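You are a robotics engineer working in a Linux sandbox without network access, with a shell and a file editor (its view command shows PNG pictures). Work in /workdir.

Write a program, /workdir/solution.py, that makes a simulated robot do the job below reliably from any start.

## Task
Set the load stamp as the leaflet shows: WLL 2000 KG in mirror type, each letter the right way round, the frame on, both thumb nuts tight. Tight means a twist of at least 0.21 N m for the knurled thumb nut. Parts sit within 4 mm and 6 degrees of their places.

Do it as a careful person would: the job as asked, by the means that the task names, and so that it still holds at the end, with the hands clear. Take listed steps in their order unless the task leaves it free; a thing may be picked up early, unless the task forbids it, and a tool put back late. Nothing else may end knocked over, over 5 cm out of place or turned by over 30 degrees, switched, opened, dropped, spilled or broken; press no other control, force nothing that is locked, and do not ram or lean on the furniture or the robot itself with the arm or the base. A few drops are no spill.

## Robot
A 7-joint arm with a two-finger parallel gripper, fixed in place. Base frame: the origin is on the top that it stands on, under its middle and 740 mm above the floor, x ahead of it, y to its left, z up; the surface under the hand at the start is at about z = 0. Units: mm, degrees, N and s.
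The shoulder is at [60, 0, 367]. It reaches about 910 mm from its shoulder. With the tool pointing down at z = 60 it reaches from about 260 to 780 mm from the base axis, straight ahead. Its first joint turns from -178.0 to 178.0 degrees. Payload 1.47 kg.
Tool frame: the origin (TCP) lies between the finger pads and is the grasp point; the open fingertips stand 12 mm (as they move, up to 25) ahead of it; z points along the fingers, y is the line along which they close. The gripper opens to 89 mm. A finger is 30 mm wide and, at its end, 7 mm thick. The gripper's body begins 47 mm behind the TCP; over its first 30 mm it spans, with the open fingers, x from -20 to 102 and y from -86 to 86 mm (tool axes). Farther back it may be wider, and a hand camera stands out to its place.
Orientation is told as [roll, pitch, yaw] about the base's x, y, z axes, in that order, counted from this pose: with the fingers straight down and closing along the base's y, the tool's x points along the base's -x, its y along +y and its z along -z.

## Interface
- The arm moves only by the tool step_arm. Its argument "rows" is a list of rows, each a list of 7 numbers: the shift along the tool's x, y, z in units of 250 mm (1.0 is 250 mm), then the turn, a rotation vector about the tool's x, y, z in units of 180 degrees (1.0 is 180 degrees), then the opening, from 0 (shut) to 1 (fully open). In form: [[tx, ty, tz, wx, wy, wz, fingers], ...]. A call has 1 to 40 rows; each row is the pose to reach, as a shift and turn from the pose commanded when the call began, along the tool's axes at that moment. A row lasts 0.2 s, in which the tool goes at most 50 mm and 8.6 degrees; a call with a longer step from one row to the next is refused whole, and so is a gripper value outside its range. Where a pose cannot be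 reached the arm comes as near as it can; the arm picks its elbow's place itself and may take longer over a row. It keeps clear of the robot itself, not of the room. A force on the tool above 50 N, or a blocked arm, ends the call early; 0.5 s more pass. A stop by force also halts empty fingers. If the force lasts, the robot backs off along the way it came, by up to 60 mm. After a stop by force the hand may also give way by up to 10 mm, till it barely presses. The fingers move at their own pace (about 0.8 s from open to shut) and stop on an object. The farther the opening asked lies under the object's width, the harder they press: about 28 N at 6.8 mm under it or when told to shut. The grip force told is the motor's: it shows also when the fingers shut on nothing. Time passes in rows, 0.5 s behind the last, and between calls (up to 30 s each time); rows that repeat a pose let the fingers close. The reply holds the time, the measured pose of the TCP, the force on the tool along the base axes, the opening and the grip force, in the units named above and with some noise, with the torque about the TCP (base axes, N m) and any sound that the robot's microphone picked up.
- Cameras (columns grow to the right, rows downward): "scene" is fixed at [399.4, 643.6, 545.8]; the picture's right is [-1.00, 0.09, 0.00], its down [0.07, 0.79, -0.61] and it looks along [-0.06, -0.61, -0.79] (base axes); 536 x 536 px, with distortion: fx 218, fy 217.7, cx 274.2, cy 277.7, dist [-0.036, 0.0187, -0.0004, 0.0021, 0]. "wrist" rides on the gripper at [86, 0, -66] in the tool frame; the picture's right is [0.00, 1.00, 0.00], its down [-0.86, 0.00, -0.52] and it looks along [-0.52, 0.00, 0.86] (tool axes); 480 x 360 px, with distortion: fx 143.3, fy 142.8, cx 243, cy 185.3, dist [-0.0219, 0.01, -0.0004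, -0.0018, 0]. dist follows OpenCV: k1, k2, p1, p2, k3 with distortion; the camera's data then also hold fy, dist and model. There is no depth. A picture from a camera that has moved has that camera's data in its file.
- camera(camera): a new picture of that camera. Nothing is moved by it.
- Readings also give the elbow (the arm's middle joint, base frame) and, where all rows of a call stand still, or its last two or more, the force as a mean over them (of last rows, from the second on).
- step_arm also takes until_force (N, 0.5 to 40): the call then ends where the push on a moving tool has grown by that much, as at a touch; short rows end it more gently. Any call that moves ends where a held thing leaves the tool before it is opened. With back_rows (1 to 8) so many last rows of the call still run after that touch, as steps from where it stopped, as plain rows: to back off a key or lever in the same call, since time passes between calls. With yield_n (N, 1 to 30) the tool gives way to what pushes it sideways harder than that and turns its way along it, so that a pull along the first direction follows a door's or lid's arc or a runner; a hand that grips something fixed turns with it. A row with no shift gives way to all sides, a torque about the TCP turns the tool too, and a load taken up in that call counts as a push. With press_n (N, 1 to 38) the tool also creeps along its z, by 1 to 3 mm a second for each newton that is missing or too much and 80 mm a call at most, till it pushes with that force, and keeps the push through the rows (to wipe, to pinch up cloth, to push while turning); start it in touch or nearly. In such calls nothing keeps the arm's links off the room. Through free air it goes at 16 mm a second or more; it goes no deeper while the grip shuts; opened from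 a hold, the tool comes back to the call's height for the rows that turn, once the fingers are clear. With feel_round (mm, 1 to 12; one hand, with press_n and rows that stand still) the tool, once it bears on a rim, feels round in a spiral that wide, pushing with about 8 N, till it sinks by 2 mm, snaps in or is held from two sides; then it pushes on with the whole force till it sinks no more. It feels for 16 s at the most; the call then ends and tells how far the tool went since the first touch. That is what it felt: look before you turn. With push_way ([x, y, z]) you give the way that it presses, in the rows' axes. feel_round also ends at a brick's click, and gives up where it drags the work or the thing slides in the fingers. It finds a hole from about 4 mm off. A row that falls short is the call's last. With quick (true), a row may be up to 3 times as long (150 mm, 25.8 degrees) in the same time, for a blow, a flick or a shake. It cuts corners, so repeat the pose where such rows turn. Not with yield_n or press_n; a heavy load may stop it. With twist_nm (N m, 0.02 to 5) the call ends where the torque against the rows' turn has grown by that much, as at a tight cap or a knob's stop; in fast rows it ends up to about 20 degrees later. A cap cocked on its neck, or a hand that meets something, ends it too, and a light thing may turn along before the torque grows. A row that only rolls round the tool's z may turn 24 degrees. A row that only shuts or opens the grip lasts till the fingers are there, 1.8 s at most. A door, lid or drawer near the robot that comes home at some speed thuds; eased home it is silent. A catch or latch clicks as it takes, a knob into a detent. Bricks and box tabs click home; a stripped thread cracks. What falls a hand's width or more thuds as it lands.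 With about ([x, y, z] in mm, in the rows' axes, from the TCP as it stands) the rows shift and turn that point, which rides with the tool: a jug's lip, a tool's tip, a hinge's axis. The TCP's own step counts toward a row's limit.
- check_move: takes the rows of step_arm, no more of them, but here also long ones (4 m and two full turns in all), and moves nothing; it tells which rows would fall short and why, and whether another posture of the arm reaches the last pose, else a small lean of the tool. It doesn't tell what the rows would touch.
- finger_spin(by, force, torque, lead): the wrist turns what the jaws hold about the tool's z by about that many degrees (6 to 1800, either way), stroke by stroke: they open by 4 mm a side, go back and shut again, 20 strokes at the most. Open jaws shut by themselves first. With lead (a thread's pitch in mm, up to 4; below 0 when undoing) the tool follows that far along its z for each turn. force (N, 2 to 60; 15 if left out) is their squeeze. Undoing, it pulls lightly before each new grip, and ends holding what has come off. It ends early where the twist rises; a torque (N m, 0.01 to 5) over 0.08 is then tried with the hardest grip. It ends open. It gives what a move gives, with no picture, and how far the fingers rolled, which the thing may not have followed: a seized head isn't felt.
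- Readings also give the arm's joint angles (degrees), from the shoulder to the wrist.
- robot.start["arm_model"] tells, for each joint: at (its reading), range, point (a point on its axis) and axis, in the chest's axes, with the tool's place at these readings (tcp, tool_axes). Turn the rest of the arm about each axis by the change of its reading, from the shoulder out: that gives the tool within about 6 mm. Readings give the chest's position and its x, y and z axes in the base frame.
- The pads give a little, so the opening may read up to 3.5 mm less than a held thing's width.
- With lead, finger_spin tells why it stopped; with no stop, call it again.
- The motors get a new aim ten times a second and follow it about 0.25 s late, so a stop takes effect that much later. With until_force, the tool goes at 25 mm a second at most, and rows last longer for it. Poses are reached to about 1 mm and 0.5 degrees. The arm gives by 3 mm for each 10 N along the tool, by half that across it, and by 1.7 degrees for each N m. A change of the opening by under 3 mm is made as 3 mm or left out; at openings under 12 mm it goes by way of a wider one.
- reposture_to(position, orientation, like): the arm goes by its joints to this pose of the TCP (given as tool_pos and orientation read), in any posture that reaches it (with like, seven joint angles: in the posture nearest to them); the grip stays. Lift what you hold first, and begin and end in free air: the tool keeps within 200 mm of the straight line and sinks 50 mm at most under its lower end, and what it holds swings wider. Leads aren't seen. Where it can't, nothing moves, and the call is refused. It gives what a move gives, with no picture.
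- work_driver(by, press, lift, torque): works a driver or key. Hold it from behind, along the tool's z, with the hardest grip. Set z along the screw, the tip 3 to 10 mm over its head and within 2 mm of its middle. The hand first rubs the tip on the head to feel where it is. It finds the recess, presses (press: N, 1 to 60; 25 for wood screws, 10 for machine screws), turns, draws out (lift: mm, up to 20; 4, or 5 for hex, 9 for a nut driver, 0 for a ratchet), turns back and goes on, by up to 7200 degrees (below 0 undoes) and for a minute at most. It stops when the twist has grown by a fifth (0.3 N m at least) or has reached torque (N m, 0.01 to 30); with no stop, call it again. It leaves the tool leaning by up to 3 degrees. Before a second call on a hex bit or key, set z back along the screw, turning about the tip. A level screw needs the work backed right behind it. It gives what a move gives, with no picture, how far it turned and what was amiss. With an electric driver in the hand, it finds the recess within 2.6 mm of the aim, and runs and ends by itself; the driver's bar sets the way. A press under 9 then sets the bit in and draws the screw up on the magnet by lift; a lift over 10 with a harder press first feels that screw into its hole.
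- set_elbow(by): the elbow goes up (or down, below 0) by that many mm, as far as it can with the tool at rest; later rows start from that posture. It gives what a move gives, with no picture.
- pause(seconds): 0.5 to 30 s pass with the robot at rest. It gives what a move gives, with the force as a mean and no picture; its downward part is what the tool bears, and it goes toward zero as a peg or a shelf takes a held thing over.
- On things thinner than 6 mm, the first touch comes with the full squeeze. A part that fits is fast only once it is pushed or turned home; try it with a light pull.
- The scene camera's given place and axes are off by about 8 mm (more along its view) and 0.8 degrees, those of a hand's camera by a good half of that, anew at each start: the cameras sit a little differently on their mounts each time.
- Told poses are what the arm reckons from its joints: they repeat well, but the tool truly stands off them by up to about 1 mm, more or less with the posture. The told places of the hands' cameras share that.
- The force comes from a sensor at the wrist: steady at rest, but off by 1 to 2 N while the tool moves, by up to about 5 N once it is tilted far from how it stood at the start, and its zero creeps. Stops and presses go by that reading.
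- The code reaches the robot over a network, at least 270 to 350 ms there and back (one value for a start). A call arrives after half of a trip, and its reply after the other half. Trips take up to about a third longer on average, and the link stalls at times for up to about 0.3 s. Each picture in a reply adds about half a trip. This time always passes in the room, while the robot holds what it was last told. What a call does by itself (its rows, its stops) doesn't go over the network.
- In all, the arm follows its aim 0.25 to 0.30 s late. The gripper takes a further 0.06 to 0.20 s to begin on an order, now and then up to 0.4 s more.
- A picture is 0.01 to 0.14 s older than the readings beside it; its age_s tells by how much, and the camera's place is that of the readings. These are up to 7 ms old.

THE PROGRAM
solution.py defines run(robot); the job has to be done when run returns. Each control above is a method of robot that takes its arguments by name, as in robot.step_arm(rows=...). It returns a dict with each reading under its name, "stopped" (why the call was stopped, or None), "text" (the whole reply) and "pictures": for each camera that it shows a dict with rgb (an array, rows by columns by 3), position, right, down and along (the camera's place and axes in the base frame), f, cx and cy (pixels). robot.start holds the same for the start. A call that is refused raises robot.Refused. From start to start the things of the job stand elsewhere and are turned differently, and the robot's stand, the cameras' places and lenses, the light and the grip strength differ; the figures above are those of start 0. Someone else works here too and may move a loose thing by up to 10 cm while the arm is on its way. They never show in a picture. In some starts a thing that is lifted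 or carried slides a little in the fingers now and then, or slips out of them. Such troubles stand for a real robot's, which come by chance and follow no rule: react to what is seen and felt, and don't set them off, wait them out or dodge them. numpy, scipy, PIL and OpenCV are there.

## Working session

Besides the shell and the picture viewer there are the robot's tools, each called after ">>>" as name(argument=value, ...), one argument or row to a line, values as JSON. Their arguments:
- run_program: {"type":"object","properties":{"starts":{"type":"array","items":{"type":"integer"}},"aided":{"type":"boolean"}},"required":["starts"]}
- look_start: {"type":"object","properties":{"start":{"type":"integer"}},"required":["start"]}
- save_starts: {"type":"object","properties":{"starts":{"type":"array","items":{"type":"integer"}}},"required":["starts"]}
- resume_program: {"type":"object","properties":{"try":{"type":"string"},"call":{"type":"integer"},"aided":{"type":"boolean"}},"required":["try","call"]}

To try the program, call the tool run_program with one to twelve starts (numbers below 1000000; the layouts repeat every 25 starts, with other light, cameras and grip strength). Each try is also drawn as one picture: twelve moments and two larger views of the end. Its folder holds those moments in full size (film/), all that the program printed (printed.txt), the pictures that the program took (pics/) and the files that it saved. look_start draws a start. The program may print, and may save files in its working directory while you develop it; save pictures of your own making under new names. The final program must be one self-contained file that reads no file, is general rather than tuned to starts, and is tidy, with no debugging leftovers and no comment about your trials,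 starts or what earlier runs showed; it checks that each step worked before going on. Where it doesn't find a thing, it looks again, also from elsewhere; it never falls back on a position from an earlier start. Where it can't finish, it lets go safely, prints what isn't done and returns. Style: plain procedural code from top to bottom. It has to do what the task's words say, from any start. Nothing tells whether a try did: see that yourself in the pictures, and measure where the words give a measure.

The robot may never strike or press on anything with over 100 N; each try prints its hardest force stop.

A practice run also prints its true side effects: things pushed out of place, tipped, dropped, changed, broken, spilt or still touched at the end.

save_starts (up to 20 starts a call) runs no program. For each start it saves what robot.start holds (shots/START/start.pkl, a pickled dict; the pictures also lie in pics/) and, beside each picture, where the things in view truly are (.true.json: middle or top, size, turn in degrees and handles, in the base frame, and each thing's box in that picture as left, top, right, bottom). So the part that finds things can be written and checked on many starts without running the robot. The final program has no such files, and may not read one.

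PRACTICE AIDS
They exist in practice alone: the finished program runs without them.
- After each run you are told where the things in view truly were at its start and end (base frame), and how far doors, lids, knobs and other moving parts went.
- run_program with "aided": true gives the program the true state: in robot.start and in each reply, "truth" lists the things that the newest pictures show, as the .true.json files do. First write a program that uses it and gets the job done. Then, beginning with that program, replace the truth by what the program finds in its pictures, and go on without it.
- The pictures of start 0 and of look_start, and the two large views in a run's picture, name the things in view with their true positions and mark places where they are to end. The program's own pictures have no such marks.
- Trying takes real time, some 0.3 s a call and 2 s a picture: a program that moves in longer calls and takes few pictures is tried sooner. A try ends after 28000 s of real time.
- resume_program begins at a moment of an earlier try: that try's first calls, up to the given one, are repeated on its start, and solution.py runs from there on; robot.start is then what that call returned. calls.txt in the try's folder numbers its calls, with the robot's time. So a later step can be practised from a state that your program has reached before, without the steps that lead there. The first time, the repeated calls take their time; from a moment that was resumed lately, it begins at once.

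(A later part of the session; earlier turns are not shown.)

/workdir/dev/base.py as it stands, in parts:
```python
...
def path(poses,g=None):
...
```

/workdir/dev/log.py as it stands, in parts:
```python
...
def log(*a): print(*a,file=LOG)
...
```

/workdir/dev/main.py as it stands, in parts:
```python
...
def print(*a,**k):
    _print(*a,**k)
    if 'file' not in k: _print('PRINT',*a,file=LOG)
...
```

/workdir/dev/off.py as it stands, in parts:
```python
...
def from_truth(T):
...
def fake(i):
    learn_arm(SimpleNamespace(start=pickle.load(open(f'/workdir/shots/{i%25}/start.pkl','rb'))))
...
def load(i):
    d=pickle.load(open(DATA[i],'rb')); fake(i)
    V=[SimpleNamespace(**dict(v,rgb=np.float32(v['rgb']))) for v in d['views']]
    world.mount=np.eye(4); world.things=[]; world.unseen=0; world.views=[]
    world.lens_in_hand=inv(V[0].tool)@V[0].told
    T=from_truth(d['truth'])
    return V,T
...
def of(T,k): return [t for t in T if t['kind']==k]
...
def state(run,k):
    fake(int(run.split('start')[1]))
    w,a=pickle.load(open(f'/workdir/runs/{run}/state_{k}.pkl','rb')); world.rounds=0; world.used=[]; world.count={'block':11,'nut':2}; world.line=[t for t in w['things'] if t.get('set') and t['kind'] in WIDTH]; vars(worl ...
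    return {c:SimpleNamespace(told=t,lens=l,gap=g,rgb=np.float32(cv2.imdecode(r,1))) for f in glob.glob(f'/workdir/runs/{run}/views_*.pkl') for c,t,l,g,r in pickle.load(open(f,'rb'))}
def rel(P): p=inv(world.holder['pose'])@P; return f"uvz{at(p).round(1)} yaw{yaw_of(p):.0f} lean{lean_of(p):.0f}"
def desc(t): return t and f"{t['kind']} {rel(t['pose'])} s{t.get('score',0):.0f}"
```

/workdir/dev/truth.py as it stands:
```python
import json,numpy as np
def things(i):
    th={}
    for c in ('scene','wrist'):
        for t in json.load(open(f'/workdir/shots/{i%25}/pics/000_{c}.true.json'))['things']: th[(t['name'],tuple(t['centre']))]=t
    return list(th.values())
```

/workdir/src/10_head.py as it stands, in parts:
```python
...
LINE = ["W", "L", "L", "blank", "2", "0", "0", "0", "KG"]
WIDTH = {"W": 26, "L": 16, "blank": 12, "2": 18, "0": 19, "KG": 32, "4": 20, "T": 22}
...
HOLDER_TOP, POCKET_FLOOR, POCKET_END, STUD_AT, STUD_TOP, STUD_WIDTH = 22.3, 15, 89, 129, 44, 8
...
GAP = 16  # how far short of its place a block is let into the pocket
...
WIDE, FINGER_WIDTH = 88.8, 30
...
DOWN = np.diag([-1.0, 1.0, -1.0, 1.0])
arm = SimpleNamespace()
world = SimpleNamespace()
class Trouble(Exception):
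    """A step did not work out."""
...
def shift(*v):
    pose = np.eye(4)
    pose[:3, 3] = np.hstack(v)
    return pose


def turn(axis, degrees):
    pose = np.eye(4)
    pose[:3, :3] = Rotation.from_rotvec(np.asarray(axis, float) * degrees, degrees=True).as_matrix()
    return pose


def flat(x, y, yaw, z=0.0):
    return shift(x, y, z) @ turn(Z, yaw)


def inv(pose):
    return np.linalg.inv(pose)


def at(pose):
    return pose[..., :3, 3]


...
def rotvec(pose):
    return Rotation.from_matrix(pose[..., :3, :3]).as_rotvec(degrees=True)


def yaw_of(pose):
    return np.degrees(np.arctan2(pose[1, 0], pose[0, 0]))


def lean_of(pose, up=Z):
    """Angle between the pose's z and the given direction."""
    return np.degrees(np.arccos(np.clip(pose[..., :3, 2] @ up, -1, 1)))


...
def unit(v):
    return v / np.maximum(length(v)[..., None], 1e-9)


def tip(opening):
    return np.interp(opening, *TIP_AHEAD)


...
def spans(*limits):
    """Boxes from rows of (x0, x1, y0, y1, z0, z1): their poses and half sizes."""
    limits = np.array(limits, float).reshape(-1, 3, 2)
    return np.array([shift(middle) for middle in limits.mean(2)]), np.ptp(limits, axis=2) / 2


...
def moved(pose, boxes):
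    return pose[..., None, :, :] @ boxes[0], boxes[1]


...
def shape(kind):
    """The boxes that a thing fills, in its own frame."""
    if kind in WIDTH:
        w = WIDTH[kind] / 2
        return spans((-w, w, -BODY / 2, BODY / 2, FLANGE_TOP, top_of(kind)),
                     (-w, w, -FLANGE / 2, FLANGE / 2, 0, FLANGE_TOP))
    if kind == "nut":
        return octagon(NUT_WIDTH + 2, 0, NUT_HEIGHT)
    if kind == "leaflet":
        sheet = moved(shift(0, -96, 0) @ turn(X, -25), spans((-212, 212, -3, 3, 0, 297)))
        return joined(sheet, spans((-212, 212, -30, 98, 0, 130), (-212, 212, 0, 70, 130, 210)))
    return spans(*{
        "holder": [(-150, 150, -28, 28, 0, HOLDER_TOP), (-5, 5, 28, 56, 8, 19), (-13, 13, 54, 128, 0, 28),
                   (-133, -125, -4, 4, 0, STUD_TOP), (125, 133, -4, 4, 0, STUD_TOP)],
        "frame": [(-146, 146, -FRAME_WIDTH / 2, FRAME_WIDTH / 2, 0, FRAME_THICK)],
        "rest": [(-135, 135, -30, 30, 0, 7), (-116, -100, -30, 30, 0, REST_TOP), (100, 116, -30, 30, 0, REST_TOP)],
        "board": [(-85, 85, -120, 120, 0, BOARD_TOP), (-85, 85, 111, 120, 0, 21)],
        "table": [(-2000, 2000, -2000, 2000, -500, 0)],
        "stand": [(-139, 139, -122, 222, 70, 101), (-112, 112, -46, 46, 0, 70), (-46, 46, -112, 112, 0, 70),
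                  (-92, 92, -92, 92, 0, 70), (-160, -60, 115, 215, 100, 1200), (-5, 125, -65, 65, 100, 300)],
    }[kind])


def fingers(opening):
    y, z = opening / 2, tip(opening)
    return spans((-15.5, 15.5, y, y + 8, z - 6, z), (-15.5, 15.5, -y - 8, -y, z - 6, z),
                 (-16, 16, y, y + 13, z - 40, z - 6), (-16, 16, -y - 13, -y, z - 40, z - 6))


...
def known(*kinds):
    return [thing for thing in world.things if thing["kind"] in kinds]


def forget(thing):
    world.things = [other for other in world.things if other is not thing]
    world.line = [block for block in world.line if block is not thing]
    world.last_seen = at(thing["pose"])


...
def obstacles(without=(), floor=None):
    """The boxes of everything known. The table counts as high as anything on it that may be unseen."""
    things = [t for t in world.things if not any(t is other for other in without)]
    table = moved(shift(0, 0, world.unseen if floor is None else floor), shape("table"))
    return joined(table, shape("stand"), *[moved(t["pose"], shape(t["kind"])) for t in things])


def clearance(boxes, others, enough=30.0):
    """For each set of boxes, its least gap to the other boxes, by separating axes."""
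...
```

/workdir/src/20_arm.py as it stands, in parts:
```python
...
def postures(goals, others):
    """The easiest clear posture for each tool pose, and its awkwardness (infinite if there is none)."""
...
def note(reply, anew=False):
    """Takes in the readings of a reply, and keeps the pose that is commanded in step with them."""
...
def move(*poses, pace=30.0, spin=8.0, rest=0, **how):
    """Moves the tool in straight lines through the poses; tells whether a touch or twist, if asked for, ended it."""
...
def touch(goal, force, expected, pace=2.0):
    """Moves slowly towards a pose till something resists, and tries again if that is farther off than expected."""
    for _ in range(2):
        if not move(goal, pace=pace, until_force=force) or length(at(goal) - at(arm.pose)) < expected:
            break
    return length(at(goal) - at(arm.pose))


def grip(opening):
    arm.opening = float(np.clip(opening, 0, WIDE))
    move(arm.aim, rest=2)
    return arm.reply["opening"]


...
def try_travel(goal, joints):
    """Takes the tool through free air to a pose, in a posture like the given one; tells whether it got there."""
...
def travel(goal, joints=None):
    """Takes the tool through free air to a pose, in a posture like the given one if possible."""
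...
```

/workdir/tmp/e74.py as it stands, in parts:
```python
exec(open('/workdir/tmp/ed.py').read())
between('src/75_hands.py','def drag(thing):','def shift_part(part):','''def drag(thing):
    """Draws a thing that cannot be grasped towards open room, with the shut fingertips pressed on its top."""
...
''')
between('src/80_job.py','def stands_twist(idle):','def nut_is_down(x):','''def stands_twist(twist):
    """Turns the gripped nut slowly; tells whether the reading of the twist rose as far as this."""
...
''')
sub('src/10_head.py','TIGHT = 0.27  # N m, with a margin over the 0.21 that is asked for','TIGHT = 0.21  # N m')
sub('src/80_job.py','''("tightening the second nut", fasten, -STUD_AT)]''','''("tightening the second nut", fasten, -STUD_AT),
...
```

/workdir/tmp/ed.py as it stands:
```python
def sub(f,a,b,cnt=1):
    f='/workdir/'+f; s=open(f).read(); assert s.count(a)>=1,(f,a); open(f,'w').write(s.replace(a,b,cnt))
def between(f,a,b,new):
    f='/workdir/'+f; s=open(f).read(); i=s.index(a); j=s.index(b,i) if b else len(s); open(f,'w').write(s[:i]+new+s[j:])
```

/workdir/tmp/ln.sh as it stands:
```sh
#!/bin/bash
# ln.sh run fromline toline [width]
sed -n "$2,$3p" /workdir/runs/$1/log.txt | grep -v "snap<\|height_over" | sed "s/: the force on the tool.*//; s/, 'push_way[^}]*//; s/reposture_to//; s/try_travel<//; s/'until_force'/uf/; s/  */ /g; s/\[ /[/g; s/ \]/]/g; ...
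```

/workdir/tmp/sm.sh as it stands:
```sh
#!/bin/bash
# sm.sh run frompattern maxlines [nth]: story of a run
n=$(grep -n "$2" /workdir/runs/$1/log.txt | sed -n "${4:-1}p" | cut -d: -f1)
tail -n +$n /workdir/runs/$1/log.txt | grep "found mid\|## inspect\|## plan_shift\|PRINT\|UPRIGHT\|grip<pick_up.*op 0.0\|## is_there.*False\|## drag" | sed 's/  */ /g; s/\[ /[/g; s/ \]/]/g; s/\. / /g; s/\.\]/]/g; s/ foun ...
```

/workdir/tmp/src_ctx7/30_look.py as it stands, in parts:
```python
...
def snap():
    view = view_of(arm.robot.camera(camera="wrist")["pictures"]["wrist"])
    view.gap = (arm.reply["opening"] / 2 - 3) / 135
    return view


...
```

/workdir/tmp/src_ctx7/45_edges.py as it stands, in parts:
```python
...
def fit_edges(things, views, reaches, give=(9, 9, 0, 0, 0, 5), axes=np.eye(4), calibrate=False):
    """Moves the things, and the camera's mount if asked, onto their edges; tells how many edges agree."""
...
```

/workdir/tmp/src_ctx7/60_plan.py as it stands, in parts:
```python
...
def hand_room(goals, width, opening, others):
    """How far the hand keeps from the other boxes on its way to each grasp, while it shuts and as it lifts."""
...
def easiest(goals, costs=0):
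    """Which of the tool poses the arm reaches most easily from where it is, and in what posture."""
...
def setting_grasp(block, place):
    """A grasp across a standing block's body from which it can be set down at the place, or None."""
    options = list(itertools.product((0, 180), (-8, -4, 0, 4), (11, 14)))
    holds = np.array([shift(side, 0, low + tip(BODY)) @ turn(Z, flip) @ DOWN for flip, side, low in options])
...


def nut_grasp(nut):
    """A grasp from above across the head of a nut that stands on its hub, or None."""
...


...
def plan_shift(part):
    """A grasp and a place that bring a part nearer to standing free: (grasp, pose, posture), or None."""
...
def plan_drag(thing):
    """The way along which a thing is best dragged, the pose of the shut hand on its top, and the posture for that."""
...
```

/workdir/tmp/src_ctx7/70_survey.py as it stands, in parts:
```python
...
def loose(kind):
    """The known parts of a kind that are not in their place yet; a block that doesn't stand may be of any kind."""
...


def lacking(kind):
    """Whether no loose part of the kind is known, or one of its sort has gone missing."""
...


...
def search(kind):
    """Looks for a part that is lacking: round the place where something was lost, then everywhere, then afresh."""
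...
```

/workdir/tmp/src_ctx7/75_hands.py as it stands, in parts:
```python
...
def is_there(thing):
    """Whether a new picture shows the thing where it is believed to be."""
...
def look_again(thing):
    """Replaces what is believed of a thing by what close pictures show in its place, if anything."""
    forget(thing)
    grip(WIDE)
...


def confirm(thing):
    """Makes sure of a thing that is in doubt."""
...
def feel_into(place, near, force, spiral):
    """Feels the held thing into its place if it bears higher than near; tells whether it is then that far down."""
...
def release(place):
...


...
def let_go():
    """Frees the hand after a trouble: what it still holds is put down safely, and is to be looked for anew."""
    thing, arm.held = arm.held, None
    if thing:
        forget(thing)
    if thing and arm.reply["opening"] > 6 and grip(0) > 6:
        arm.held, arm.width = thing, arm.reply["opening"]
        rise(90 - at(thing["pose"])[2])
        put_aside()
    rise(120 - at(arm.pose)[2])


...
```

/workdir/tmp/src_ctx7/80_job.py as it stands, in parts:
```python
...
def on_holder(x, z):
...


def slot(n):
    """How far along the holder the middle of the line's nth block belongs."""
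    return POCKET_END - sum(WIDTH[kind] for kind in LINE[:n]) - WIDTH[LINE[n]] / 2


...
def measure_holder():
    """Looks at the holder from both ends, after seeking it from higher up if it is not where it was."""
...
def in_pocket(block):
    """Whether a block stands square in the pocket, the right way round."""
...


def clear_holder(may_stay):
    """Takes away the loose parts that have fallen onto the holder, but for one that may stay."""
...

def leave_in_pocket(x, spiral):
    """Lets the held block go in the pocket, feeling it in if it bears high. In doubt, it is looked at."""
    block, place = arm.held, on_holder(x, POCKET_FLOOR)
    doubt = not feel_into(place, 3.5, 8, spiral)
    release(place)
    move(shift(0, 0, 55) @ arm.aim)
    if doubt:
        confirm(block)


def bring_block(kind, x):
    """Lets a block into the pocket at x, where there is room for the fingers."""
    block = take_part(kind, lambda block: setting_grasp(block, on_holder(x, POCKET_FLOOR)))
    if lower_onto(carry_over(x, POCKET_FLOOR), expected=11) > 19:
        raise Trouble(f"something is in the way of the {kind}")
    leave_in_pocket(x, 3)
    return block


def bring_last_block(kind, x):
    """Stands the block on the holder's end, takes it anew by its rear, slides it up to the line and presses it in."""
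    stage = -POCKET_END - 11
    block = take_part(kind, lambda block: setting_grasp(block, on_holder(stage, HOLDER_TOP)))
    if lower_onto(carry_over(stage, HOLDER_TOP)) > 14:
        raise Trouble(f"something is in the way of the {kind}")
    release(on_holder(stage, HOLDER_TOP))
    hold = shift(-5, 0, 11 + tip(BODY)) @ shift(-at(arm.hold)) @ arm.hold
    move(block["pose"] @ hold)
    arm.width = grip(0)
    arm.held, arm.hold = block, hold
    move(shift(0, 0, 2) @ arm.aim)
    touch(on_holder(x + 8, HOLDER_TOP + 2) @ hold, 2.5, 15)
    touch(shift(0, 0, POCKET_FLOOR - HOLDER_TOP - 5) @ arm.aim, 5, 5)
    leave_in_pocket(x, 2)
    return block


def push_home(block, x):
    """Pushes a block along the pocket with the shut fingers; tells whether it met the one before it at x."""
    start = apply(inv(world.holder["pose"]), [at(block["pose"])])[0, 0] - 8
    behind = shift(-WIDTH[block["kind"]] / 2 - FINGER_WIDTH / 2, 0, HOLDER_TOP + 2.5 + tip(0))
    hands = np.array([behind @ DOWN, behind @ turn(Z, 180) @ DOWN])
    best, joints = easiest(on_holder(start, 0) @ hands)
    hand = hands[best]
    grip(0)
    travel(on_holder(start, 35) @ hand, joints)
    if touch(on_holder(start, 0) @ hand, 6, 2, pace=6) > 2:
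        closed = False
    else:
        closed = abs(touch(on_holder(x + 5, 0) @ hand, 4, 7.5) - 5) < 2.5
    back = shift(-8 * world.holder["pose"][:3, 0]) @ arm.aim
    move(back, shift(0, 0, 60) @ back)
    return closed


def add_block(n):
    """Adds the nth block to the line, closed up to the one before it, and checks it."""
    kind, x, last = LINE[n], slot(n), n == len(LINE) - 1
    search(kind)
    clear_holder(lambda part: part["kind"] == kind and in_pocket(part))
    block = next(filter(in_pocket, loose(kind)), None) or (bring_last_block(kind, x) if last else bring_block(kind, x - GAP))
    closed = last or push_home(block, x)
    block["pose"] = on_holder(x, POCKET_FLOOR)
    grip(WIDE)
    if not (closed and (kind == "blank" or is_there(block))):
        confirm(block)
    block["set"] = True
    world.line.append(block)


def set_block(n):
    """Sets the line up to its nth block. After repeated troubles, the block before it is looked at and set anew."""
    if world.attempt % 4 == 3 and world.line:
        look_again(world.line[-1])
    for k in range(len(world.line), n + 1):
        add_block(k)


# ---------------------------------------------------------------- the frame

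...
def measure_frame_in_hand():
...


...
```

```bash
cd /workdir && n=$(grep -n "STEP 8" runs/030_start314/log.txt | cut -d: -f1); tmp/ln.sh 030_start314 $n $((n+175)) 150 | grep -v "swing_to<<genexpr\|## touch\|CHECKP\|read_part\|agreement" | sed 's/ rpy \[[^]]*\]//; s/ T \[[^]]*\]//' | head -110
```

```text
STEP 8 setting block 8 (0)
 ## setting_grasp 0 uvz[-264.5 220.7 0] yaw125 lean0 s193 -> None 0.1s
 ## plan_shift 0 uvz[-264.5 220.7 0] yaw125 lean0 s193 -> w22 cost1.0 tilt10 to uvz[129.8 -103.1 0] yaw42 lean0 tilt10 2.0s
476 t966 move<grip<pick_up 3 uvz [-59.5 -0.5 109.4] F [0.4 0.3 0.2] op 37.2 | 
 ## is_there 0 uvz[-264.5 220.7 0] yaw125 lean0 s193 True 0.0s
483 t977 move<pick_up<shift_part 2 {uf: 8} uvz [-271.7 230.9 68.5] F [0.6 0.4 0.1] op 37.2 | 
484 t979 move<touch<g 6 {uf: 6} uvz [-269.8 226.8 38.6] F [0.6 0.5 0.1] op 37.2 | 
485 t981 move<grip<pick_up 3 uvz [-269.7 226.8 38.9] F [0.4 0.4 0] op 22.0 | 
486 t982 move<pick_up<shift_part 4 uvz [-268.7 226 99.2] F [0.3 0.5 -1.1] op 22.0 | 
PRINT Trouble in setting block 8 (0): the 0 has slipped in the fingers.
489 t987 move<rise<let_go 1 uvz [-16.1 133.4 282.8] F [0.2 0.2 0.2] op 0.0 | 
PRINT Trouble in setting block 8 (0): a move ended early (None).
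490 t988 move<rise<let_go 1 uvz [-16.1 133.4 282.8] F [0.2 0.2 0.1] op 0.0 | 
491 t990 move<grip<search 3 uvz [-16.1 133.4 282.7] F [0.2 0.2 0.1] op 88.7 | 
 TRUE 0 [-49.7 168.6 15] yaw 89 tilt 0 [0.0, 31.0] found mid [-49.7 169 15.3]
 ## inspect block [-51 170 14] -> 0 uvz[-49.7 169 0] yaw89 lean0 s186 2.9s
 TRUE nut [15.6 170.7 7] yaw -38 tilt 0 [0.0, 13.0] found mid None
 ## inspect block [30 160 14] -> None 4.2s
 ## setting_grasp 0 uvz[-49.7 169 0] yaw89 lean0 s186 -> cost2.5 side0.0 0.1s
518 t1035 move<grip<pick_up 3 uvz [-23.5 92.8 92.2] F [-0.4 0 0.8] op 37.2 | 
 ## is_there 0 uvz[-49.7 169 0] yaw89 lean0 s186 True 0.0s
523 t1044 move<pick_up<take_part 2 {uf: 8} uvz [-49.9 170.4 66.5] F [0 0.1 0.4] op 37.2 | 
524 t1046 move<touch<g 6 {uf: 6} uvz [-50.3 170 36.7] F [0.4 0.3 0.4] op 37.2 | 
525 t1047 move<grip<pick_up 3 uvz [-49.3 169.7 36.3] F [0.4 0.3 0.4] op 22.0 | 
526 t1049 move<pick_up<take_part 3 uvz [-50.4 169 96.1] F [0.2 0.6 -0.8] op 22.0 | 
 TRUE 0 [-7.8 -0.8 30] yaw 0 tilt 0 [15.0, 46.0] {}
 TRUE 0 [-63.7 0.1 91] yaw 0 tilt 0 [76.0, 106.0] {}
 TRUE 0 [-26.1 0.2 30] yaw 180 tilt 0 [15.0, 46.0] {}
 HELD 0 uvz[-62.5 -0.5 80.3] yaw-0 lean0 s186
 ## holder_stays True 0.0s
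532 t1062 move<lower_onto<bring_block 2 {uf: 6} uvz [-62.6 0.7 71.2] F [0.2 0.4 -0.8] op 22.0 | 
533 t1065 move<touch<g 15 {uf: 3} uvz [-62.7 0.8 55.7] F [0 0.1 0.5] op 22.0 | stopped in row 11
534 t1075 move<feel_into<g 11 {'press_n': 8, 'feel_round': 3} uvz [-71.4 -0.1 55.8] F [-0.4 -0.5 6.6] op 22.0 | th
535 t1076 swing_to<feel_into<g uvz [-71.7 -0.3 56.3] F [0.1 0.5 -1] op 22.0 | 
536 t1090 move<feel_into<g 11 {'press_n': 8, 'feel_round': 3} uvz [-76.3 -1.1 55.4] F [-0.5 -0.2 6.9] op 22.0 |
537 t1091 swing_to<feel_into<g uvz [-76.3 -1.1 55.4] F [0 0.3 0.4] op 22.0 | 
 ## feel_into False 0.0s
538 t1092 move<grip<release 3 uvz [-76.3 -1.1 55.4] F [0.3 0.4 0.2] op 34.4 | 
539 t1094 move<leave_in_pocket<bring_block 2 uvz [-76.5 -1.1 110.6] F [0.4 0.3 0.2] op 34.4 | 
540 t1096 move<grip<look_again 3 uvz [-76.6 -1.3 110.6] F [0.3 0.3 0.1] op 88.3 | 
 TRUE 0 [-77.9 -0.6 30] yaw 0 tilt 0 [15.0, 46.0] found mid [-77.6 -0.5 30.3]
 ## inspect block [-62 0 30] -> 0 uvz[-77.6 -0.5 15] yaw-1 lean0 s210 46.3s
PRINT Trouble in setting block 8 (0): the 0 is not where it was.
551 t1140 move<rise<let_go 5 uvz [-38.4 -113.4 120] F [0.1 0.3 0] op 88.3 | 
552 t1142 move<grip<look_again 3 uvz [-38 -113.3 120.4] F [0.3 0.3 0.1] op 88.3 | 
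 TRUE 0 [-7.8 -0.8 30] yaw 0 tilt 0 [15.0, 46.0] found mid [-26.5 0.6 30.3]
 TRUE 0 [-26.1 0.2 30] yaw 180 tilt 0 [15.0, 46.0] found mid [-26.5 0.6 30.3]
 ## inspect block [-28 0 30] -> 0 uvz[-26.5 0.6 15] yaw-180 lean0 s166 17.3s
563 t1174 move<grip<push_home 3 uvz [3.9 -96.9 75.4] F [0.3 0.4 0.1] op 0.0 | 
567 t1181 move<touch<g 6 {uf: 6} uvz [-109.9 -0.3 62.9] F [1.1 0.3 0.3] op 0.0 | stopped in row 6
568 t1183 move<touch<g 3 {uf: 6} uvz [-110 0.5 56.9] F [1.1 0.6 0.5] op 0.0 | stopped in row 3
569 t1184 move<push_home<add_block 4 uvz [-119.3 0 116.1] F [0.3 0.3 0.1] op 0.0 | 
570 t1187 move<grip<add_block 3 uvz [-118.6 0.2 116] F [0.2 0.2 0.1] op 88.7 | 
571 t1188 move<grip<look_again 3 uvz [-118.6 0.2 116] F [0.3 0.2 0.1] op 88.7 | 
 TRUE 0 [-9.2 -0.7 30] yaw 0 tilt 0 [15.0, 46.0] found mid None
 TRUE 0 [-27.5 0.3 30] yaw 180 tilt 0 [15.0, 46.0] found mid None
 ## inspect block [-28 0 30] -> None 0.0s
PRINT Trouble in setting block 8 (0): the 0 is not where it was.
572 t1189 move<rise<let_go 1 uvz [-118.6 0.2 120.6] F [0.2 0.5 0.2] op 88.7 | 
573 t1190 move<grip<search 3 uvz [-118.7 0.2 120.4] F [0.2 0.3 0.1] op 88.7 | 
 TRUE nut [-125.2 53.7 7] yaw 20 tilt 0 [0.0, 13.0] found mid [-125.2 53.9 6.5]
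 ## inspect nut [-125 53 14] -> nut uvz[-125.2 53.9 0] yaw-57 lean0 s85 0.6s
```

```bash
cd /workdir && cat > tmp/e.py <<'E'
from ed import *
f='src/80_job.py'
sub(f,'''def slot(n):''','''def along_holder(pose):
    return at(inv(world.holder["pose"]) @ pose)[0]


def slot(n):''')
between(f,'def leave_in_pocket','def bring_block','''def leave_in_pocket(spiral):
    """Lets the held block go in the pocket, feeling it in if it bears high. In doubt, it is looked at."""
    block = arm.held
    doubt = not feel_into(on_holder(0, POCKET_FLOOR), 3.5, 8, spiral)
    release(on_holder(along_holder(block["pose"]), POCKET_FLOOR))
    move(shift(0, 0, 55) @ arm.aim)
    if doubt:
        confirm(block)


''')
sub(f,'leave_in_pocket(x, 3)','leave_in_pocket(3)')
sub(f,'leave_in_pocket(x, 2)','leave_in_pocket(2)')
between(f,'def push_home','# ---------------------------------------------------------------- the frame','''def push_home(block, x):
    """Pushes a block along the pocket with the shut fingers; tells whether it met the one before it at x."""
    half = WIDTH[block["kind"]] / 2
    start = max(along_holder(block["pose"]) - 8, half - POCKET_END - 3.5)
    behind = shift(-half - FINGER_WIDTH / 2, 0, HOLDER_TOP + 2.5 + tip(0))
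    hands = np.array([behind @ DOWN, behind @ turn(Z, 180) @ DOWN])
    best, joints = easiest(on_holder(start, 0) @ hands)
    hand, closed = hands[best], False
    grip(0)
    travel(on_holder(start, 35) @ hand, joints)
    if touch(on_holder(start, 0) @ hand, 6, 2, pace=6) <= 2:
        closed = abs(touch(on_holder(x + 5, 0) @ hand, 4, 7.5) - 5) < 2.5
        block["pose"] = on_holder(x if closed else along_holder(arm.pose @ inv(hand)), POCKET_FLOOR)
    back = shift(-2.5 * world.holder["pose"][:3, 0]) @ arm.aim
    move(back, shift(0, 0, 60) @ back)
    return closed


def add_block(n):
    """Adds the nth block to the line, closed up to the one before it, and checks it."""
    kind, x, last = LINE[n], slot(n), n == len(LINE) - 1
    search(kind)
    clear_holder(lambda part: part["kind"] == kind and in_pocket(part))
    block = max(filter(in_pocket, loose(kind)), key=lambda part: along_holder(part["pose"]), default=None)
    block = block or (bring_last_block(kind, x) if last else bring_block(kind, x - GAP))
    closed = last or push_home(block, x)
    grip(WIDE)
    if not (closed and (kind == "blank" or is_there(block))):
        measure_holder()
        block = look_again(block)
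        if not (block and block["kind"] == kind and in_pocket(block) and abs(along_holder(block["pose"]) - x) < 3):
            raise Trouble(f"the {kind} is not in its place")
    block.update(pose=on_holder(x, POCKET_FLOOR), set=True)
    world.line.append(block)


def set_block(n):
    """Sets the line up to its nth block. If that keeps failing with no block lost, the one before it is set anew."""
    if world.attempt % 4 == 3 and world.line and not lacking(LINE[n]):
        look_again(world.line[-1])
    for k in range(len(world.line), n + 1):
        add_block(k)


''')
sub(f,'''    back = shift(-2.5 * world.holder["pose"][:3, 0]) @ arm.aim
''','''    back = shift(-(8 if closed else 2) * world.holder["pose"][:3, 0]) @ arm.aim
''')
sub('src/75_hands.py','''    thing, arm.held = arm.held, None
    if thing:
        forget(thing)
''','''    note(arm.robot.pause(seconds=0.5), True)
    thing, arm.held = arm.held, None
    if thing:
        forget(thing)
''')
E
(cd tmp && python3 e.py); grep -n "PRINT" runs/030_start313/log.txt; tmp/sm.sh 030_start313 "STEP 11" 30; grep -h -B3 "a move ended early (None)" runs/0{29,30}_*/log.txt | grep -v "CHECKP\|^--" | cut -c1-330 | head -20
```

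```text
545:PRINT Trouble in setting block 5 (2): the 2 has slipped in the fingers.
903:PRINT Trouble in putting the frame on: the frame does not sit square in the fingers.
999:PRINT Trouble in tightening the first nut: the nut has slipped in the fingers.
1107:PRINT Trouble in tightening the second nut: a place is out of reach.
1111:PRINT Trouble in tightening the second nut: a place is out of reach.
1115:PRINT Trouble in tightening the second nut: a place is out of reach.
1119:PRINT Trouble in tightening the second nut: a place is out of reach.
1123:PRINT Trouble in tightening the second nut: a place is out of reach.
1127:PRINT Trouble in tightening the second nut: a place is out of reach.
1131:PRINT Trouble in tightening the second nut: a place is out of reach.
1133:PRINT GAVE UP
!! the nut has slipped in the fingers.
 TRUE nut [21 54 7] yaw 24 tilt 0 [0, 13]
 inspect nut [21 55 14] -> nut [20 54 0] yaw-99 lean0 s81
   shift None
!! a place is out of reach.
   shift None
!! a place is out of reach.
   shift None
!! a place is out of reach.
   shift None
!! a place is out of reach.
   shift None
!! a place is out of reach.
   shift None
!! a place is out of reach.
   shift None
!! a place is out of reach.
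PRINT GAVE UP
PRINT Trouble in setting block 2 (L): the L has slipped in the fingers.
289 t671 move<rise<let_go 1  uvz [-192.   -38.3  124.4] rpy [ 0.3  0.1 31.2] F [ 0.2 -0.2 -0.5] T [0.04 0.02 0.  ] op 0.0 | 
PRINT Trouble in setting block 2 (L): a move ended early (None).
PRINT Trouble in setting block 8 (0): the 0 has slipped in the fingers.
489 t987 move<rise<let_go 1  uvz [-16.1 133.4 282.8] rpy [ -0.6  -9.8 -98.2] F [0.2 0.2 0.2] T [-0.03  0.04  0.  ] op 0.0 | 
PRINT Trouble in setting block 8 (0): a move ended early (None).
PRINT Trouble in tightening the second nut: the nut has slipped in the fingers.
617 t1364 move<rise<let_go 2  uvz [-49.6  83.7 117.8] rpy [ 0.2 -0.2 19.4] F [ 0.1 -0.5  0.3] T [0.06 0.01 0.01] op 0.0 | 
PRINT Trouble in tightening the second nut: a move ended early (None).
```

```bash
cd /workdir && cat > tmp/e.py <<'E'
from ed import *
between('src/60_plan.py','    way = max((45 * turn(Z, angle)',None,'''    for way in sorted((45 * turn(Z, angle)[:3, 0] for angle in range(0, 360, 15)), key=merit)[:-5:-1]:
        options = list(itertools.product((0, 0.1, 0.2, 0.3), (0, 25, -25, 45, -45), range(0, 360, 30)))
        hands = np.array([shift(ahead * way) @ top @ turn(unit(np.cross(outward, Z)), lean) @ flat(0, 0, yaw, tip(0)) @ DOWN
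                          for ahead, lean, yaw in options])
        room = np.minimum(hand_room(hands, 0, 0, others), hand_room(shift(way) @ hands, 0, 0, others))
        costs = 4 / room.clip(0.5) + [10 * ahead + abs(lean) / 10 for ahead, lean, _ in options]
        if (room > 0).any():
            best, joints = easiest(hands[room > 0], costs[room > 0])
            return way, hands[room > 0][best], joints
    raise Trouble(f"the fingers cannot get at the {thing['kind']}")
''')
between('src/20_arm.py','def travel(',None,'''def travel(goal, joints=None):
    """Takes the tool through free air to a pose, in a posture like the given one if possible, or else from farther out."""
    outward = unit((at(goal) - arm.points[0]) * [1, 1, 0])
    for attempt, out in enumerate((0, 0, 0, 25, 50)):
        station = shift(out * outward) @ goal
        if attempt or joints is None:
            joints = postures(station, obstacles([arm.held]))[0][0]
        if try_travel(station, joints):
            return out and move(goal, pace=10)
    raise Trouble("no clear way leads to a pose")
''')
E
(cd tmp && python3 e.py); cat > tmp/d13.py <<'E'
exec(open('/workdir/dev/off.py').read())
state('030_start313','T734'); world.attempt=0
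nut=loose('nut')[0]; print(desc(nut))
t=time.time(); way,hand,j=plan_drag(nut); print(time.time()-t)
H=world.holder['pose']; print(way@H[:3,:3],rel(hand@DOWN),j, hand_room(hand[None],0,0,obstacles([nut],0)))
# grid of nut places around the holder
import collections
res=collections.Counter()
for u,v in [(20,42),(25,45),(-20,42),(-22,54),(28,70),(-28,90),(60,42),(0,143),(-100,-42),(165,0),(-165,10),(150,42)]:
    nut['pose']=H@flat(u,v,0)
    g=nut_grasp(nut); p=g or plan_shift(nut)
    d=None
    if not p:
        try: w,h,j=plan_drag(nut); d=(w@H[:3,:3]).round(),rel(h@DOWN)
        except Trouble as e: d=str(e)
    print(u,v,'grasp' if g else 'shift' if p else d)
E
python3 tmp/d13.py; sed -n 1,135p src/45_edges.py | grep -n "def fit_edges" -A48
```

```text
nut uvz[20.4 54.7 -0. ] yaw-99 lean0 s81
0.2866363525390625
[38.47 23.34  0.  ] uvz[32.  61.7 38. ] yaw-89 lean0 [ 54.49  29.72  -2.59 135.28   4.95  15.09  47.45] [5.64]
20 42 (array([38., 23.,  0.]), 'uvz[31.5 49.  38. ] yaw-89 lean0')
25 45 (array([31., 33.,  0.]), 'uvz[31.2 51.5 38. ] yaw-89 lean0')
-20 42 (array([-33.,  31.,   0.]), 'uvz[-29.8  51.3  38. ] yaw-89 lean0')
-22 54 (array([-39.,  22.,   0.]), 'uvz[-29.9  58.3  38. ] yaw-89 lean0')
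28 70 grasp
-28 90 grasp
60 42 shift
0 143 grasp
-100 -42 shift
165 0 shift
-165 10 shift
150 42 grasp
113:def fit_edges(things, views, reaches, give=(9, 9, 0, 0, 0, 5), axes=np.eye(4), calibrate=False):
114-    """Moves the things, and the camera's mount if asked, onto their edges; tells how many edges agree."""
115-    models = [outline(thing["kind"])[0] for thing in things]
116-    gives = np.array([*[give] * len(things), np.multiply([8, 8, 12, 1, 1, 1], calibrate)], float)
117-    for reach in reaches:
118-        others, poses, mount = obstacles(things, 0), [thing["pose"] for thing in things], world.mount
119-        found = [(view, k, *find_edges(view, thing, reach, others)) for view in views for k, thing in enumerate(things)]
120-
121-        def misses(amounts):
122-            changes = np.zeros(gives.shape)
123-            changes[gives > 0] = amounts * gives[gives > 0]
124-            world.mount = mount @ nudged(np.eye(4), changes[-1], np.eye(4))
125-            for thing, pose, change in zip(things, poses, changes):
126-                thing["pose"] = nudged(pose, change, axes)
127-            points = [apply(thing["pose"], model) for thing, model in zip(things, models)]
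128-            return np.hstack([*[((project(view, points[k][which])[0] - pixels) * normals).sum(1)
129-                                for view, k, which, pixels, normals in found], 0.5 * amounts])
130-
131-        free = int((gives > 0).sum())
132-        result = least_squares(misses, np.zeros(free), loss="cauchy", f_scale=max(0.35, reach / 6), max_nfev=15)
133-        left = misses(result.x)[:-free]
134-    return int((abs(left) < 0.7).sum())
135-
```

```bash
cd /workdir && cat > tmp/fh.py <<'E'
exec(open('/workdir/dev/off.py').read())
import re,os
for run in sorted(r for r in os.listdir('/workdir/runs') if r[:3] in('029','030')):
    if not os.path.exists(f'/workdir/runs/{run}/state_10.pkl'): continue
    V=state(run,10); world.attempt=0
    L=open(f'/workdir/runs/{run}/log.txt').read().split('\n'); out=[]
    for i,l in enumerate(L):
        if 'HELD frame' in l:
            c=int([x for x in L[:i] if 'camera' in x][-1].split()[0])
            if 'measure_frame_in' not in [x for x in L[:i] if 'camera' in x][-1]: continue
            m=re.search(r'uvz\[(.*)\] yaw(\S+)',l); p=[float(x) for x in m[1].split()]
            tool=V[c].told@inv(world.lens_in_hand)
            P=world.holder['pose']@flat(p[0],p[1],float(m[2]),p[2])
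            # square it to the hand
            h=inv(tool)@P; h[1,3]=0; e=Rotation.from_matrix(h[:3,:3]); y=h[:3,1]; s=np.sign(y[1]); R=Rotation.align_vectors([[0,s,0]],[y])[0].as_matrix(); h[:3,:3]=R@h[:3,:3]
            f=world.frame; f['pose']=tool@h; ax=shift(-at(tool))@tool
            a=fit_edges([f],[V[c]],(20,14,9,5,2,1.5),(6,0,4,0,5,0),ax); P1=f['pose']
            b=fit_edges([f],[V[c]],(2,1.5),(1,1,1,1,1,1),ax); d=inv(P1)@f['pose']
            out.append(f"{a}>{b} y{at(d)[1]:.1f} r{rotvec(d).round(1)}")
    print(run[9:],*out[:3])
E
python3 tmp/fh.py
```

```text
201 35>61 y-0.7 r[5.5 0.7 0. ] 46>71 y-0.7 r[1.2 0.8 0.1]
202 43>51 y-0.9 r[-0.6  1.9  0.5] 46>61 y-0.7 r[-4.8 -0.1  0.1]
203 62>61 y-0.2 r[-7.9  0.2  0.1] 61>62 y-0.2 r[-7.5  0.5  0.1]
204 47>67 y-0.5 r[0.4 1.9 0.1] 61>66 y-0.1 r[-0.4  0.8 -0.1]
205 61>63 y-0.2 r[ 0.5 -0.1  0.1] 57>65 y-0.4 r[0.6 0.4 0.2]
206 38>49 y-0.3 r[-7.   0.2  0.1] 36>53 y-0.0 r[-9.7  1.4  0.1]
220 43>54 y-0.5 r[-6.6  0.3  0.1] 50>57 y-0.3 r[-6.8  0.1 -0. ]
221 67>78 y-0.3 r[-0.9 -0.3  0. ] 59>78 y-0.4 r[-4.7 -0.1  0.1]
222 57>61 y-0.2 r[ 6.2  0.7 -0.2] 49>60 y-0.3 r[ 7.6  1.5 -0.2]
223 52>61 y0.2 r[-0.7  0.7 -0.1] 45>63 y0.5 r[-7.2  0.9  0.1]
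224 62>68 y-0.4 r[-6.2  0.1  0.3] 61>61 y-0.0 r[-8.2  1.1  0.2]
305 37>56 y-0.5 r[-0.6 -0.   0.1] 39>57 y-0.5 r[-1.5  0.3  0.2]
307 68>76 y0.2 r[-1.  -0.2 -0. ] 70>73 y0.1 r[ 1.  -0.5 -0.1]
308 57>62 y-0.2 r[-0.4 -0.   0.1] 56>59 y-0.2 r[-0.5 -0.1  0.1]
309 51>61 y-0.5 r[-0.5  0.2  0.1] 47>60 y-0.6 r[0.  0.3 0.2]
310 42>56 y-0.9 r[-4.3  1.   0.3] 56>46 y0.2 r[ 8.8 -1.8 -0.6]
311 42>59 y-0.3 r[-0.1 -0.1  0. ] 36>54 y-0.4 r[-0.3 -0.   0.1]
312 42>59 y-0.6 r[ 6.3  2.1 -0. ] 46>57 y-0.7 r[5.6 2.8 0. ]
313 30>49 y-0.9 r[5.4 2.7 0.2] 28>34 y-0.7 r[ 0.3 -1.8 -0.6] 31>41 y0.4 r[11.4 -0.6 -0.4]
315 52>51 y-0.1 r[-0.1  0.  -0. ] 49>51 y-0.2 r[-0.5 -0.   0.1]
316 59>73 y0.6 r[ 0.2 -0.1  0. ] 66>78 y0.5 r[ 2.   0.4 -0. ]
317 54>60 y-0.1 r[-6.9 -0.2  0. ] 50>60 y-0.1 r[-1.  -0.6 -0.1]
```

```bash
cd /workdir && cat > tmp/e.py <<'E'
from ed import *
between('src/80_job.py','def measure_frame_in_hand','def frame_grasps','''def measure_frame_in_hand():
    """Finds from a new picture how far the frame has slid and tipped between the fingers."""
    frame, views, axes = arm.held, [snap()], shift(-at(arm.pose)) @ arm.pose
    fit_edges([frame], views, (20, 14, 9, 5, 2, 1.5), (6, 0, 4, 0, 5, 0), axes)
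    if fit_edges([dict(frame)], views, (2, 1.5), (1, 1, 1, 0, 1, 0.3), axes) < 20:
        raise Trouble("the frame does not sit square in the fingers")
    arm.hold = inv(frame["pose"]) @ arm.pose


''')
E
(cd tmp && python3 e.py); sed -i 's/(2,1.5),(1,1,1,1,1,1)/(2,1.5),(1,1,1,0,1,0.3)/' tmp/fh.py; python3 tmp/fh.py | sed 's/ r\[[^]]*\]//g' | tr '\n' ';'; python3 - <<'E'
exec(open('/workdir/dev/off.py').read())
import json
for t in true_things(5):
    if t['name']=='leaflet': print(t)
state('030_start305',11); print(desc(known('leaflet')[0]))
T=from_truth(true_things(5)); print(rel(of(T,'leaflet')[0]['pose']))
E
```

```text
201 35>59 y-0.7 46>68 y-0.8;202 43>51 y-0.9 46>57 y-0.3;203 62>59 y-0.2 61>59 y-0.2;204 47>69 y-0.5 61>65 y-0.1;205 61>63 y-0.2 57>64 y-0.4;206 38>40 y-0.3 36>40 y0.4;220 43>55 y-0.5 50>58 y-0.2;221 67>76 y-0.3 59>83 y-0.4;222 57>62 y-0.2 49>51 y-0.1;223 52>62 y0.2 45>59 y0.3;224 62>62 y-0.2 61>63 y-0.1;305 37>54 y-0.5 39>56 y-0.5;307 68>74 y0.2 70>72 y0.1;308 57>61 y-0.2 56>59 y-0.2;309 51>61 y-0.5 47>61 y-0.7;310 42>60 y-0.8 56>58 y-0.1;311 42>60 y-0.3 36>55 y-0.4;312 42>59 y-0.6 46>60 y-0.7;313 30>45 y-0.9 28>33 y-0.8 31>32 y-0.2;315 52>51 y-0.1 49>51 y-0.2;316 59>73 y0.6 66>75 y0.4;317 54>64 y-0.1 50>61 y-0.1;{'name': 'leaflet', 'centre': [584.0, -156.0, 133.0], 'size': [420.0, 193.0, 265.0], 'yaw': -134.0, 'tilt': 0, 'foot_top_z': [0.0, 265.0], 'box': [55, 102, 289, 299]}
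leaflet uvz[ -5.2 295.3   0. ] yaw-1 lean0 s0
uvz[-14.  295.7   0. ] yaw0 lean0
```

```bash
cd /workdir && cat > tmp/lf.py <<'E'
exec(open('/workdir/dev/off.py').read())
import os
for run in sorted(r for r in os.listdir('/workdir/runs') if r[:3] in('029','030')):
    i=int(run.split('start')[1]); w,a=pickle.load(open(f'/workdir/runs/{run}/state_1.pkl','rb'))
    T=from_truth(true_things(i%25)); L=of(T,'leaflet')[0]
    if 'true' not in L: continue
    P=[t for t in w['things'] if t['kind']=='leaflet'][0]['pose']; e=inv(L['pose'])@P
    print(i,at(e).round(0)[:2],round(yaw_of(e),1),end='; ')
E
python3 tmp/lf.py; cat src/40_large.py | sed -n 1,62p
```

```text
202 [ -4. -12.] 1.0; 203 [ 0. -8.] -1.0; 205 [2. 4.] 1.0; 207 [ 1. -2.] -1.0; 224 [-3. -5.] -1.0; 305 [ 9. -0.] -1.0; 307 [ 3. -3.] -1.0; 308 [ 2. -3.] 0.0; 312 [-10.  -5.] 0.0; 313 [-3.  3.] 0.0; 314 [ 8. -1.] 0.0; 315 [ 6. -5.] 1.0; 316 [ 0. -8.] 0.0; 317 [-4. -3.] -0.0; 
# ---------------------------------------------------------------- finding the large things

# Colours as log(green / red) and log(blue / red), counted from the colour of the table.
COLOURS = {"wood": (0, 0), "grey": (0.12, 0.37), "green": (0.56, 0.55), "red": (-0.38, -0.34), "paper": (0.12, 0.22)}
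TOP_COLOUR = {"frame": "green", "holder": "grey", "board": "grey"}

# What each large thing shows from above: patches (colour, weight, x0, x1, y0, y1), later ones on top.
PATCHES = {
    "frame": [("green", -1, -165, 165, -40, 40), ("green", 1.5, -146, 146, -23, 23), ("green", -1, -90, 90, -12, 12)],
    "holder": [("grey", -1, -165, 165, -45, 45), ("grey", 1, -149, 149, -27, 27), ("red", 6, -8, 8, 60, 122)],
    "stamp": [("green", -1, -165, 165, -40, 40), ("green", 1.5, -146, 146, -23, 23), ("green", -1, -90, 90, -12, 12),
              ("red", 6, -8, 8, 60, 122)],
    "board": [("grey", -1, -103, 103, -138, 130), ("grey", 0.4, -85, 85, -120, 111)],
    "leaflet": [("paper", -1, -235, 235, -121, -76), ("paper", 1, -210, 210, -96, -70)],
}


def chroma(rgb):
    logs = np.log(rgb + 4)
    return logs[..., 1:] - logs[..., :1]


def mosaic(views, middle, half, cell, cue=lambda view: view.rgb):
    """The views, or a cue in them, laid onto a level plane: its points, their values and which were seen."""
    ticks = np.arange(-half, half + cell / 2, cell, dtype=float)
    points = middle + np.dstack([*np.meshgrid(ticks, ticks), np.zeros((len(ticks),) * 2)])
    total, weights = 0, 1e-12
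    for view in views:
        pixels, seen = project(view, points)
        blocked = np.uint8(hidden(points[::4, ::4], eye_of(view), tall_boxes()))
        seen &= cv2.resize(cv2.dilate(blocked, None), seen.shape) == 0
        weight = seen * (abs(unit(points - eye_of(view))[..., 2]) ** 3 * 300 / eye_of(view)[2]) ** 3
        total, weights = total + np.atleast_3d(sample(cue(view), pixels)) * weight[..., None], weights + weight
    return points, np.float32(total / weights[..., None]), weights > 1e-3


def likeness(rgb, colour):
    """How nearly each pixel has the colour, from 0 (like the table or unlike) to 1."""
    tint, wanted = chroma(rgb) - world.wood, np.array(COLOURS[colour])
    part = np.clip(tint @ wanted / (wanted @ wanted), 0, 1.5)
    return np.clip(2 * part - 0.5, 0, 1) * np.clip(2 - length(tint - part[..., None] * wanted) / 0.09, 0, 1)


def match_patches(kind, views, around, half, height, yaws=range(0, 360, 3), cell=4):
    """The pose at which the thing's patches fit the views best, and the share of a perfect fit."""
    points, rgb, seen = mosaic(views, np.array([*around[:2], height]), half + 260, cell)
    maps = {colour: np.float32(likeness(rgb, colour) * seen) for colour, *_ in PATCHES[kind]}
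    ticks = np.arange(-260, 261, cell)
    best = (-np.inf, None)
    for yaw in yaws:
        x, y = np.moveaxis(np.dstack(np.meshgrid(ticks, ticks)) @ turn(Z, yaw)[:2, :2], -1, 0)
        kernels = {colour: np.zeros(x.shape, np.float32) for colour in maps}
        for colour, weight, x0, x1, y0, y1 in PATCHES[kind]:
            kernels[colour][(x > x0) & (x < x1) & (y > y0) & (y < y1)] = weight
        fit = sum(cv2.matchTemplate(maps[colour], kernels[colour], cv2.TM_CCORR) for colour in maps)
        share = fit.max() / sum(kernel.clip(0).sum() for kernel in kernels.values())
        if share > best[0]:
            place = points[tuple(np.add(np.unravel_index(fit.argmax(), fit.shape), len(ticks) // 2))]
            best = (share, flat(*place[:2], yaw))
    return best[1], best[0]
```

```bash
cd /workdir && cat > tmp/e.py <<'E'
from ed import *
sub('src/10_head.py',"spans((-212, 212, -3, 3, 0, 297)))","spans((-215, 215, -5, 3, 0, 45), (-222, 222, -12, 3, 45, 305)))")
E
(cd tmp && python3 e.py); cat > tmp/allplans.py <<'E'
exec(open('/workdir/dev/off.py').read())
import os
for run in sys.argv[1:]:
    run=os.path.basename(run); fake(int(run.split('start')[1]))
    w,a=pickle.load(open(f'/workdir/runs/{run}/state_1.pkl','rb')); vars(world).update(w); vars(arm).update(a); arm.reply={'opening':arm.opening}; world.attempt=0
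    L=known('leaflet')[0]; out=[]
    for p in known(*set(LINE),'nut'):
        d=clearance(moved(p['pose'],shape(p['kind'])),moved(L['pose'],shape('leaflet')),200.)[0]
        if d>130: continue
        g=lean_of(p['pose'])<4 and (nut_grasp(p) if p['kind']=='nut' else setting_grasp(p,on_holder(0,POCKET_FLOOR)))
        s=None if g and g['cost']<9 else plan_shift(p)
        out.append(f"{p['kind']}@{d:.0f}:"+(f"g{g['cost']:.1f}" if g else '')+(f"s{s[0]['cost']:.1f}" if s else '')+('NONE' if not g and not s else ''))
    print(run[9:],*out)
E
ls -d runs/029_* runs/030_* runs/026_* | OMP_NUM_THREADS=1 xargs -P4 -n7 python3 tmp/allplans.py | sort
```

```text
1016 nut@25:g1.6 KG@19:g1.8 nut@21:g1.5 0@13:s3.3
1018 L@94:g2.8 W@17:g3.0 nut@117:g1.5 L@31:g2.0
201 0@82:g2.5 W@62:g2.2 L@20:g2.8 nut@92:g1.5 KG@130:g2.3 nut@15:g1.7 L@35:g2.3
202 0@82:g2.0 KG@22:g2.5 nut@111:g1.6 W@23:g2.9
2020 L@36:g1.8 nut@30:g1.5 nut@51:g1.4
2022 L@124:g3.1 nut@26:g1.7 nut@28:g1.5
203 nut@104:g1.5 0@17:g3.2 W@10:s1.1 L@15:s1.1 nut@86:g1.4 L@128:s2.1
204 W@46:g2.5 0@23:g2.2 nut@111:g1.5 0@23:g2.1 nut@19:g1.5 0@51:s1.1 L@44:s4.0 L@55:g2.4
205 W@79:g2.2 nut@119:g1.6 nut@23:g1.6 L@19:g3.2 2@34:s0.8
206 nut@19:g1.6 nut@57:g1.4 blank@62:s5.8 0@68:s1.3
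207 nut@91:g1.7 L@20:g2.0 0@36:NONE nut@105:g1.4 2@17:g1.7
220 L@28:g1.8 nut@44:g1.4 nut@23:g1.5
221 0@128:g6.3 KG@98:s2.5 nut@73:g1.5 nut@17:g1.6 2@84:g1.7
222 L@125:g3.1 nut@27:g1.6 nut@30:g1.5 0@41:s2.1
223 nut@128:g1.4 nut@91:g1.4 L@82:s0.9 0@29:g1.8 0@23:g2.3
224 nut@16:g1.6 nut@73:g1.4
305 W@67:g2.2 KG@122:g8.0 nut@112:g1.6 2@37:s0.7 nut@25:g1.5 L@15:g3.4
307 0@34:NONE nut@91:g1.7 L@19:g1.9 nut@105:g1.4 2@17:g1.7
308 L@46:g3.5 0@22:g2.2 nut@63:g1.5 nut@26:g1.6
309 KG@22:g2.2 nut@66:g1.5 nut@42:g1.4 L@25:g1.9
310 L@73:g3.1 nut@35:g1.5 nut@32:g1.4 L@31:g2.5
311 KG@76:g2.0 nut@28:g1.6 nut@17:g1.6 0@128:g5.9 2@100:s1.1
312 KG@42:g2.2 nut@23:g1.7 0@23:g2.4 nut@21:g1.6 0@128:g2.0
313 0@101:g1.8 nut@39:g1.4 nut@32:g1.4
314 W@44:g2.5 0@16:g2.9 blank@16:g3.2 nut@79:g1.5 nut@16:g1.7 0@36:s1.1
315 KG@99:g2.1 0@29:g2.3 nut@111:g1.4
316 nut@24:g1.6 KG@17:g1.8 nut@20:g1.4 0@16:s3.1
317 L@49:g2.1 nut@23:g1.5 nut@16:g4.1
```

```bash
cd /workdir && grep "KNOWN" runs/030_start307/log.txt | cut -c1-70; grep "plan_shift\|^STEP [5-9]" runs/030_start307/log.txt | cut -c1-170; cat > tmp/t.py <<'E'
exec(open('/workdir/dev/off.py').read())
for run in ('030_start307','029_start207'):
  state(run,8); world.attempt=0
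  for p in loose('0'):
    s=plan_shift(p); print(desc(p), s and (s[0]['cost'],s[0]['width'],lean_of(p['pose']@s[0]['hold'],-Z),rel(s[1])))
E
python3 tmp/t.py
```

```text
   KNOWN holder uvz[0. 0. 0.] yaw-0 lean0 s0
   KNOWN frame uvz[ -95.4 -187.5   21. ] yaw-0 lean0 s0
   KNOWN leaflet uvz[ -6.2 291.1   0. ] yaw-1 lean0 s0
   KNOWN board uvz[-308.1   49.7    0. ] yaw-8 lean0 s0
   KNOWN board uvz[301.7  -5.5   0. ] yaw-24 lean0 s0
   KNOWN rest uvz[ -95.4 -187.5    0. ] yaw-0 lean0 s0
   KNOWN 0 uvz[371.2 -91.5   4.4] yaw95 lean17 s198
   KNOWN W uvz[352.3 -27.4   9. ] yaw-130 lean0 s246
   KNOWN T uvz[360.6  27.7   9. ] yaw-30 lean0 s184
   KNOWN 0 uvz[256.1 223.7   0. ] yaw27 lean0 s198
   KNOWN nut uvz[132.3  81.7   0. ] yaw62 lean0 s75
   KNOWN L uvz[ 32.2 158.4   0. ] yaw107 lean0 s154
   KNOWN nut uvz[-50.9  72.6   0. ] yaw-137 lean0 s75
   KNOWN 2 uvz[-174.9  160.     0. ] yaw47 lean0 s173
   KNOWN 4 uvz[-261.8   98.4    9. ] yaw-1 lean0 s200
   KNOWN L uvz[-393.3    5.9    9. ] yaw-35 lean0 s187
   KNOWN 0 uvz[-384.6  -48.9    9. ] yaw136 lean0 s215
   KNOWN blank uvz[-101.5 -102.6    0. ] yaw-42 lean0 s103
   KNOWN KG uvz[ 94.8 -79.4   0. ] yaw-93 lean0 s340
  ## plan_shift L uvz[-393.3    5.9    9. ] yaw-35 lean0 s187 -> w16 cost2.6 tilt40 to uvz[ 153.  -162.6    0. ] yaw-38 lean0 tilt40 2.5s
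STEP 5 setting block 5 (2)
STEP 6 setting block 6 (0)
  ## plan_shift 0 uvz[-384.6  -48.9    9. ] yaw136 lean0 s215 -> w19 cost2.2 tilt40 to uvz[-137.   115.8    0. ] yaw82 lean0 tilt40 2.6s
STEP 7 setting block 7 (0)
  ## plan_shift 0 uvz[256.1 223.7   0. ] yaw27 lean0 s198 -> w34 cost5.1 tilt30 to uvz[  2.4 -95.3   0. ] yaw-38 lean0 tilt30 3.2s
  ## plan_shift 0 uvz[371.2 -91.5   4.4] yaw95 lean17 s198 -> w22 cost1.0 tilt23 to uvz[-68.5 138.3   0. ] yaw-8 lean0 tilt10 2.5s
  ## plan_shift 0 uvz[ 10.1 -93.6  16. ] yaw102 lean101 s161 -> w19 cost3.6 tilt41 to uvz[ 237.2 -152.5    0. ] yaw112 lean0 tilt60 0.4s
STEP 8 setting block 8 (0)
  ## plan_shift 0 uvz[ -80.9 -116.9   16. ] yaw-1 lean101 s165 -> w19 cost3.6 tilt31 to uvz[ 153.  -162.6    0. ] yaw-128 lean0 tilt70 0.2s
STEP 9 setting block 9 (KG)
0 uvz[ -80.9 -116.9   16. ] yaw-1 lean101 s165 (np.float64(3.627487994471783), 19.0, np.float64(30.539183728628185), 'uvz[ 153.  -162.6    0. ] yaw-128 lean0')Traceback (most recent call last):
  File "/workdir/tmp/t.py", line 3, in <module>
    state(run,8); world.attempt=0
    ~~~~~^^^^^^^
  File "<string>", line 51, in state
FileNotFoundError: [Errno 2] No such file or directory: '/workdir/runs/029_start207/state_8.pkl'
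```

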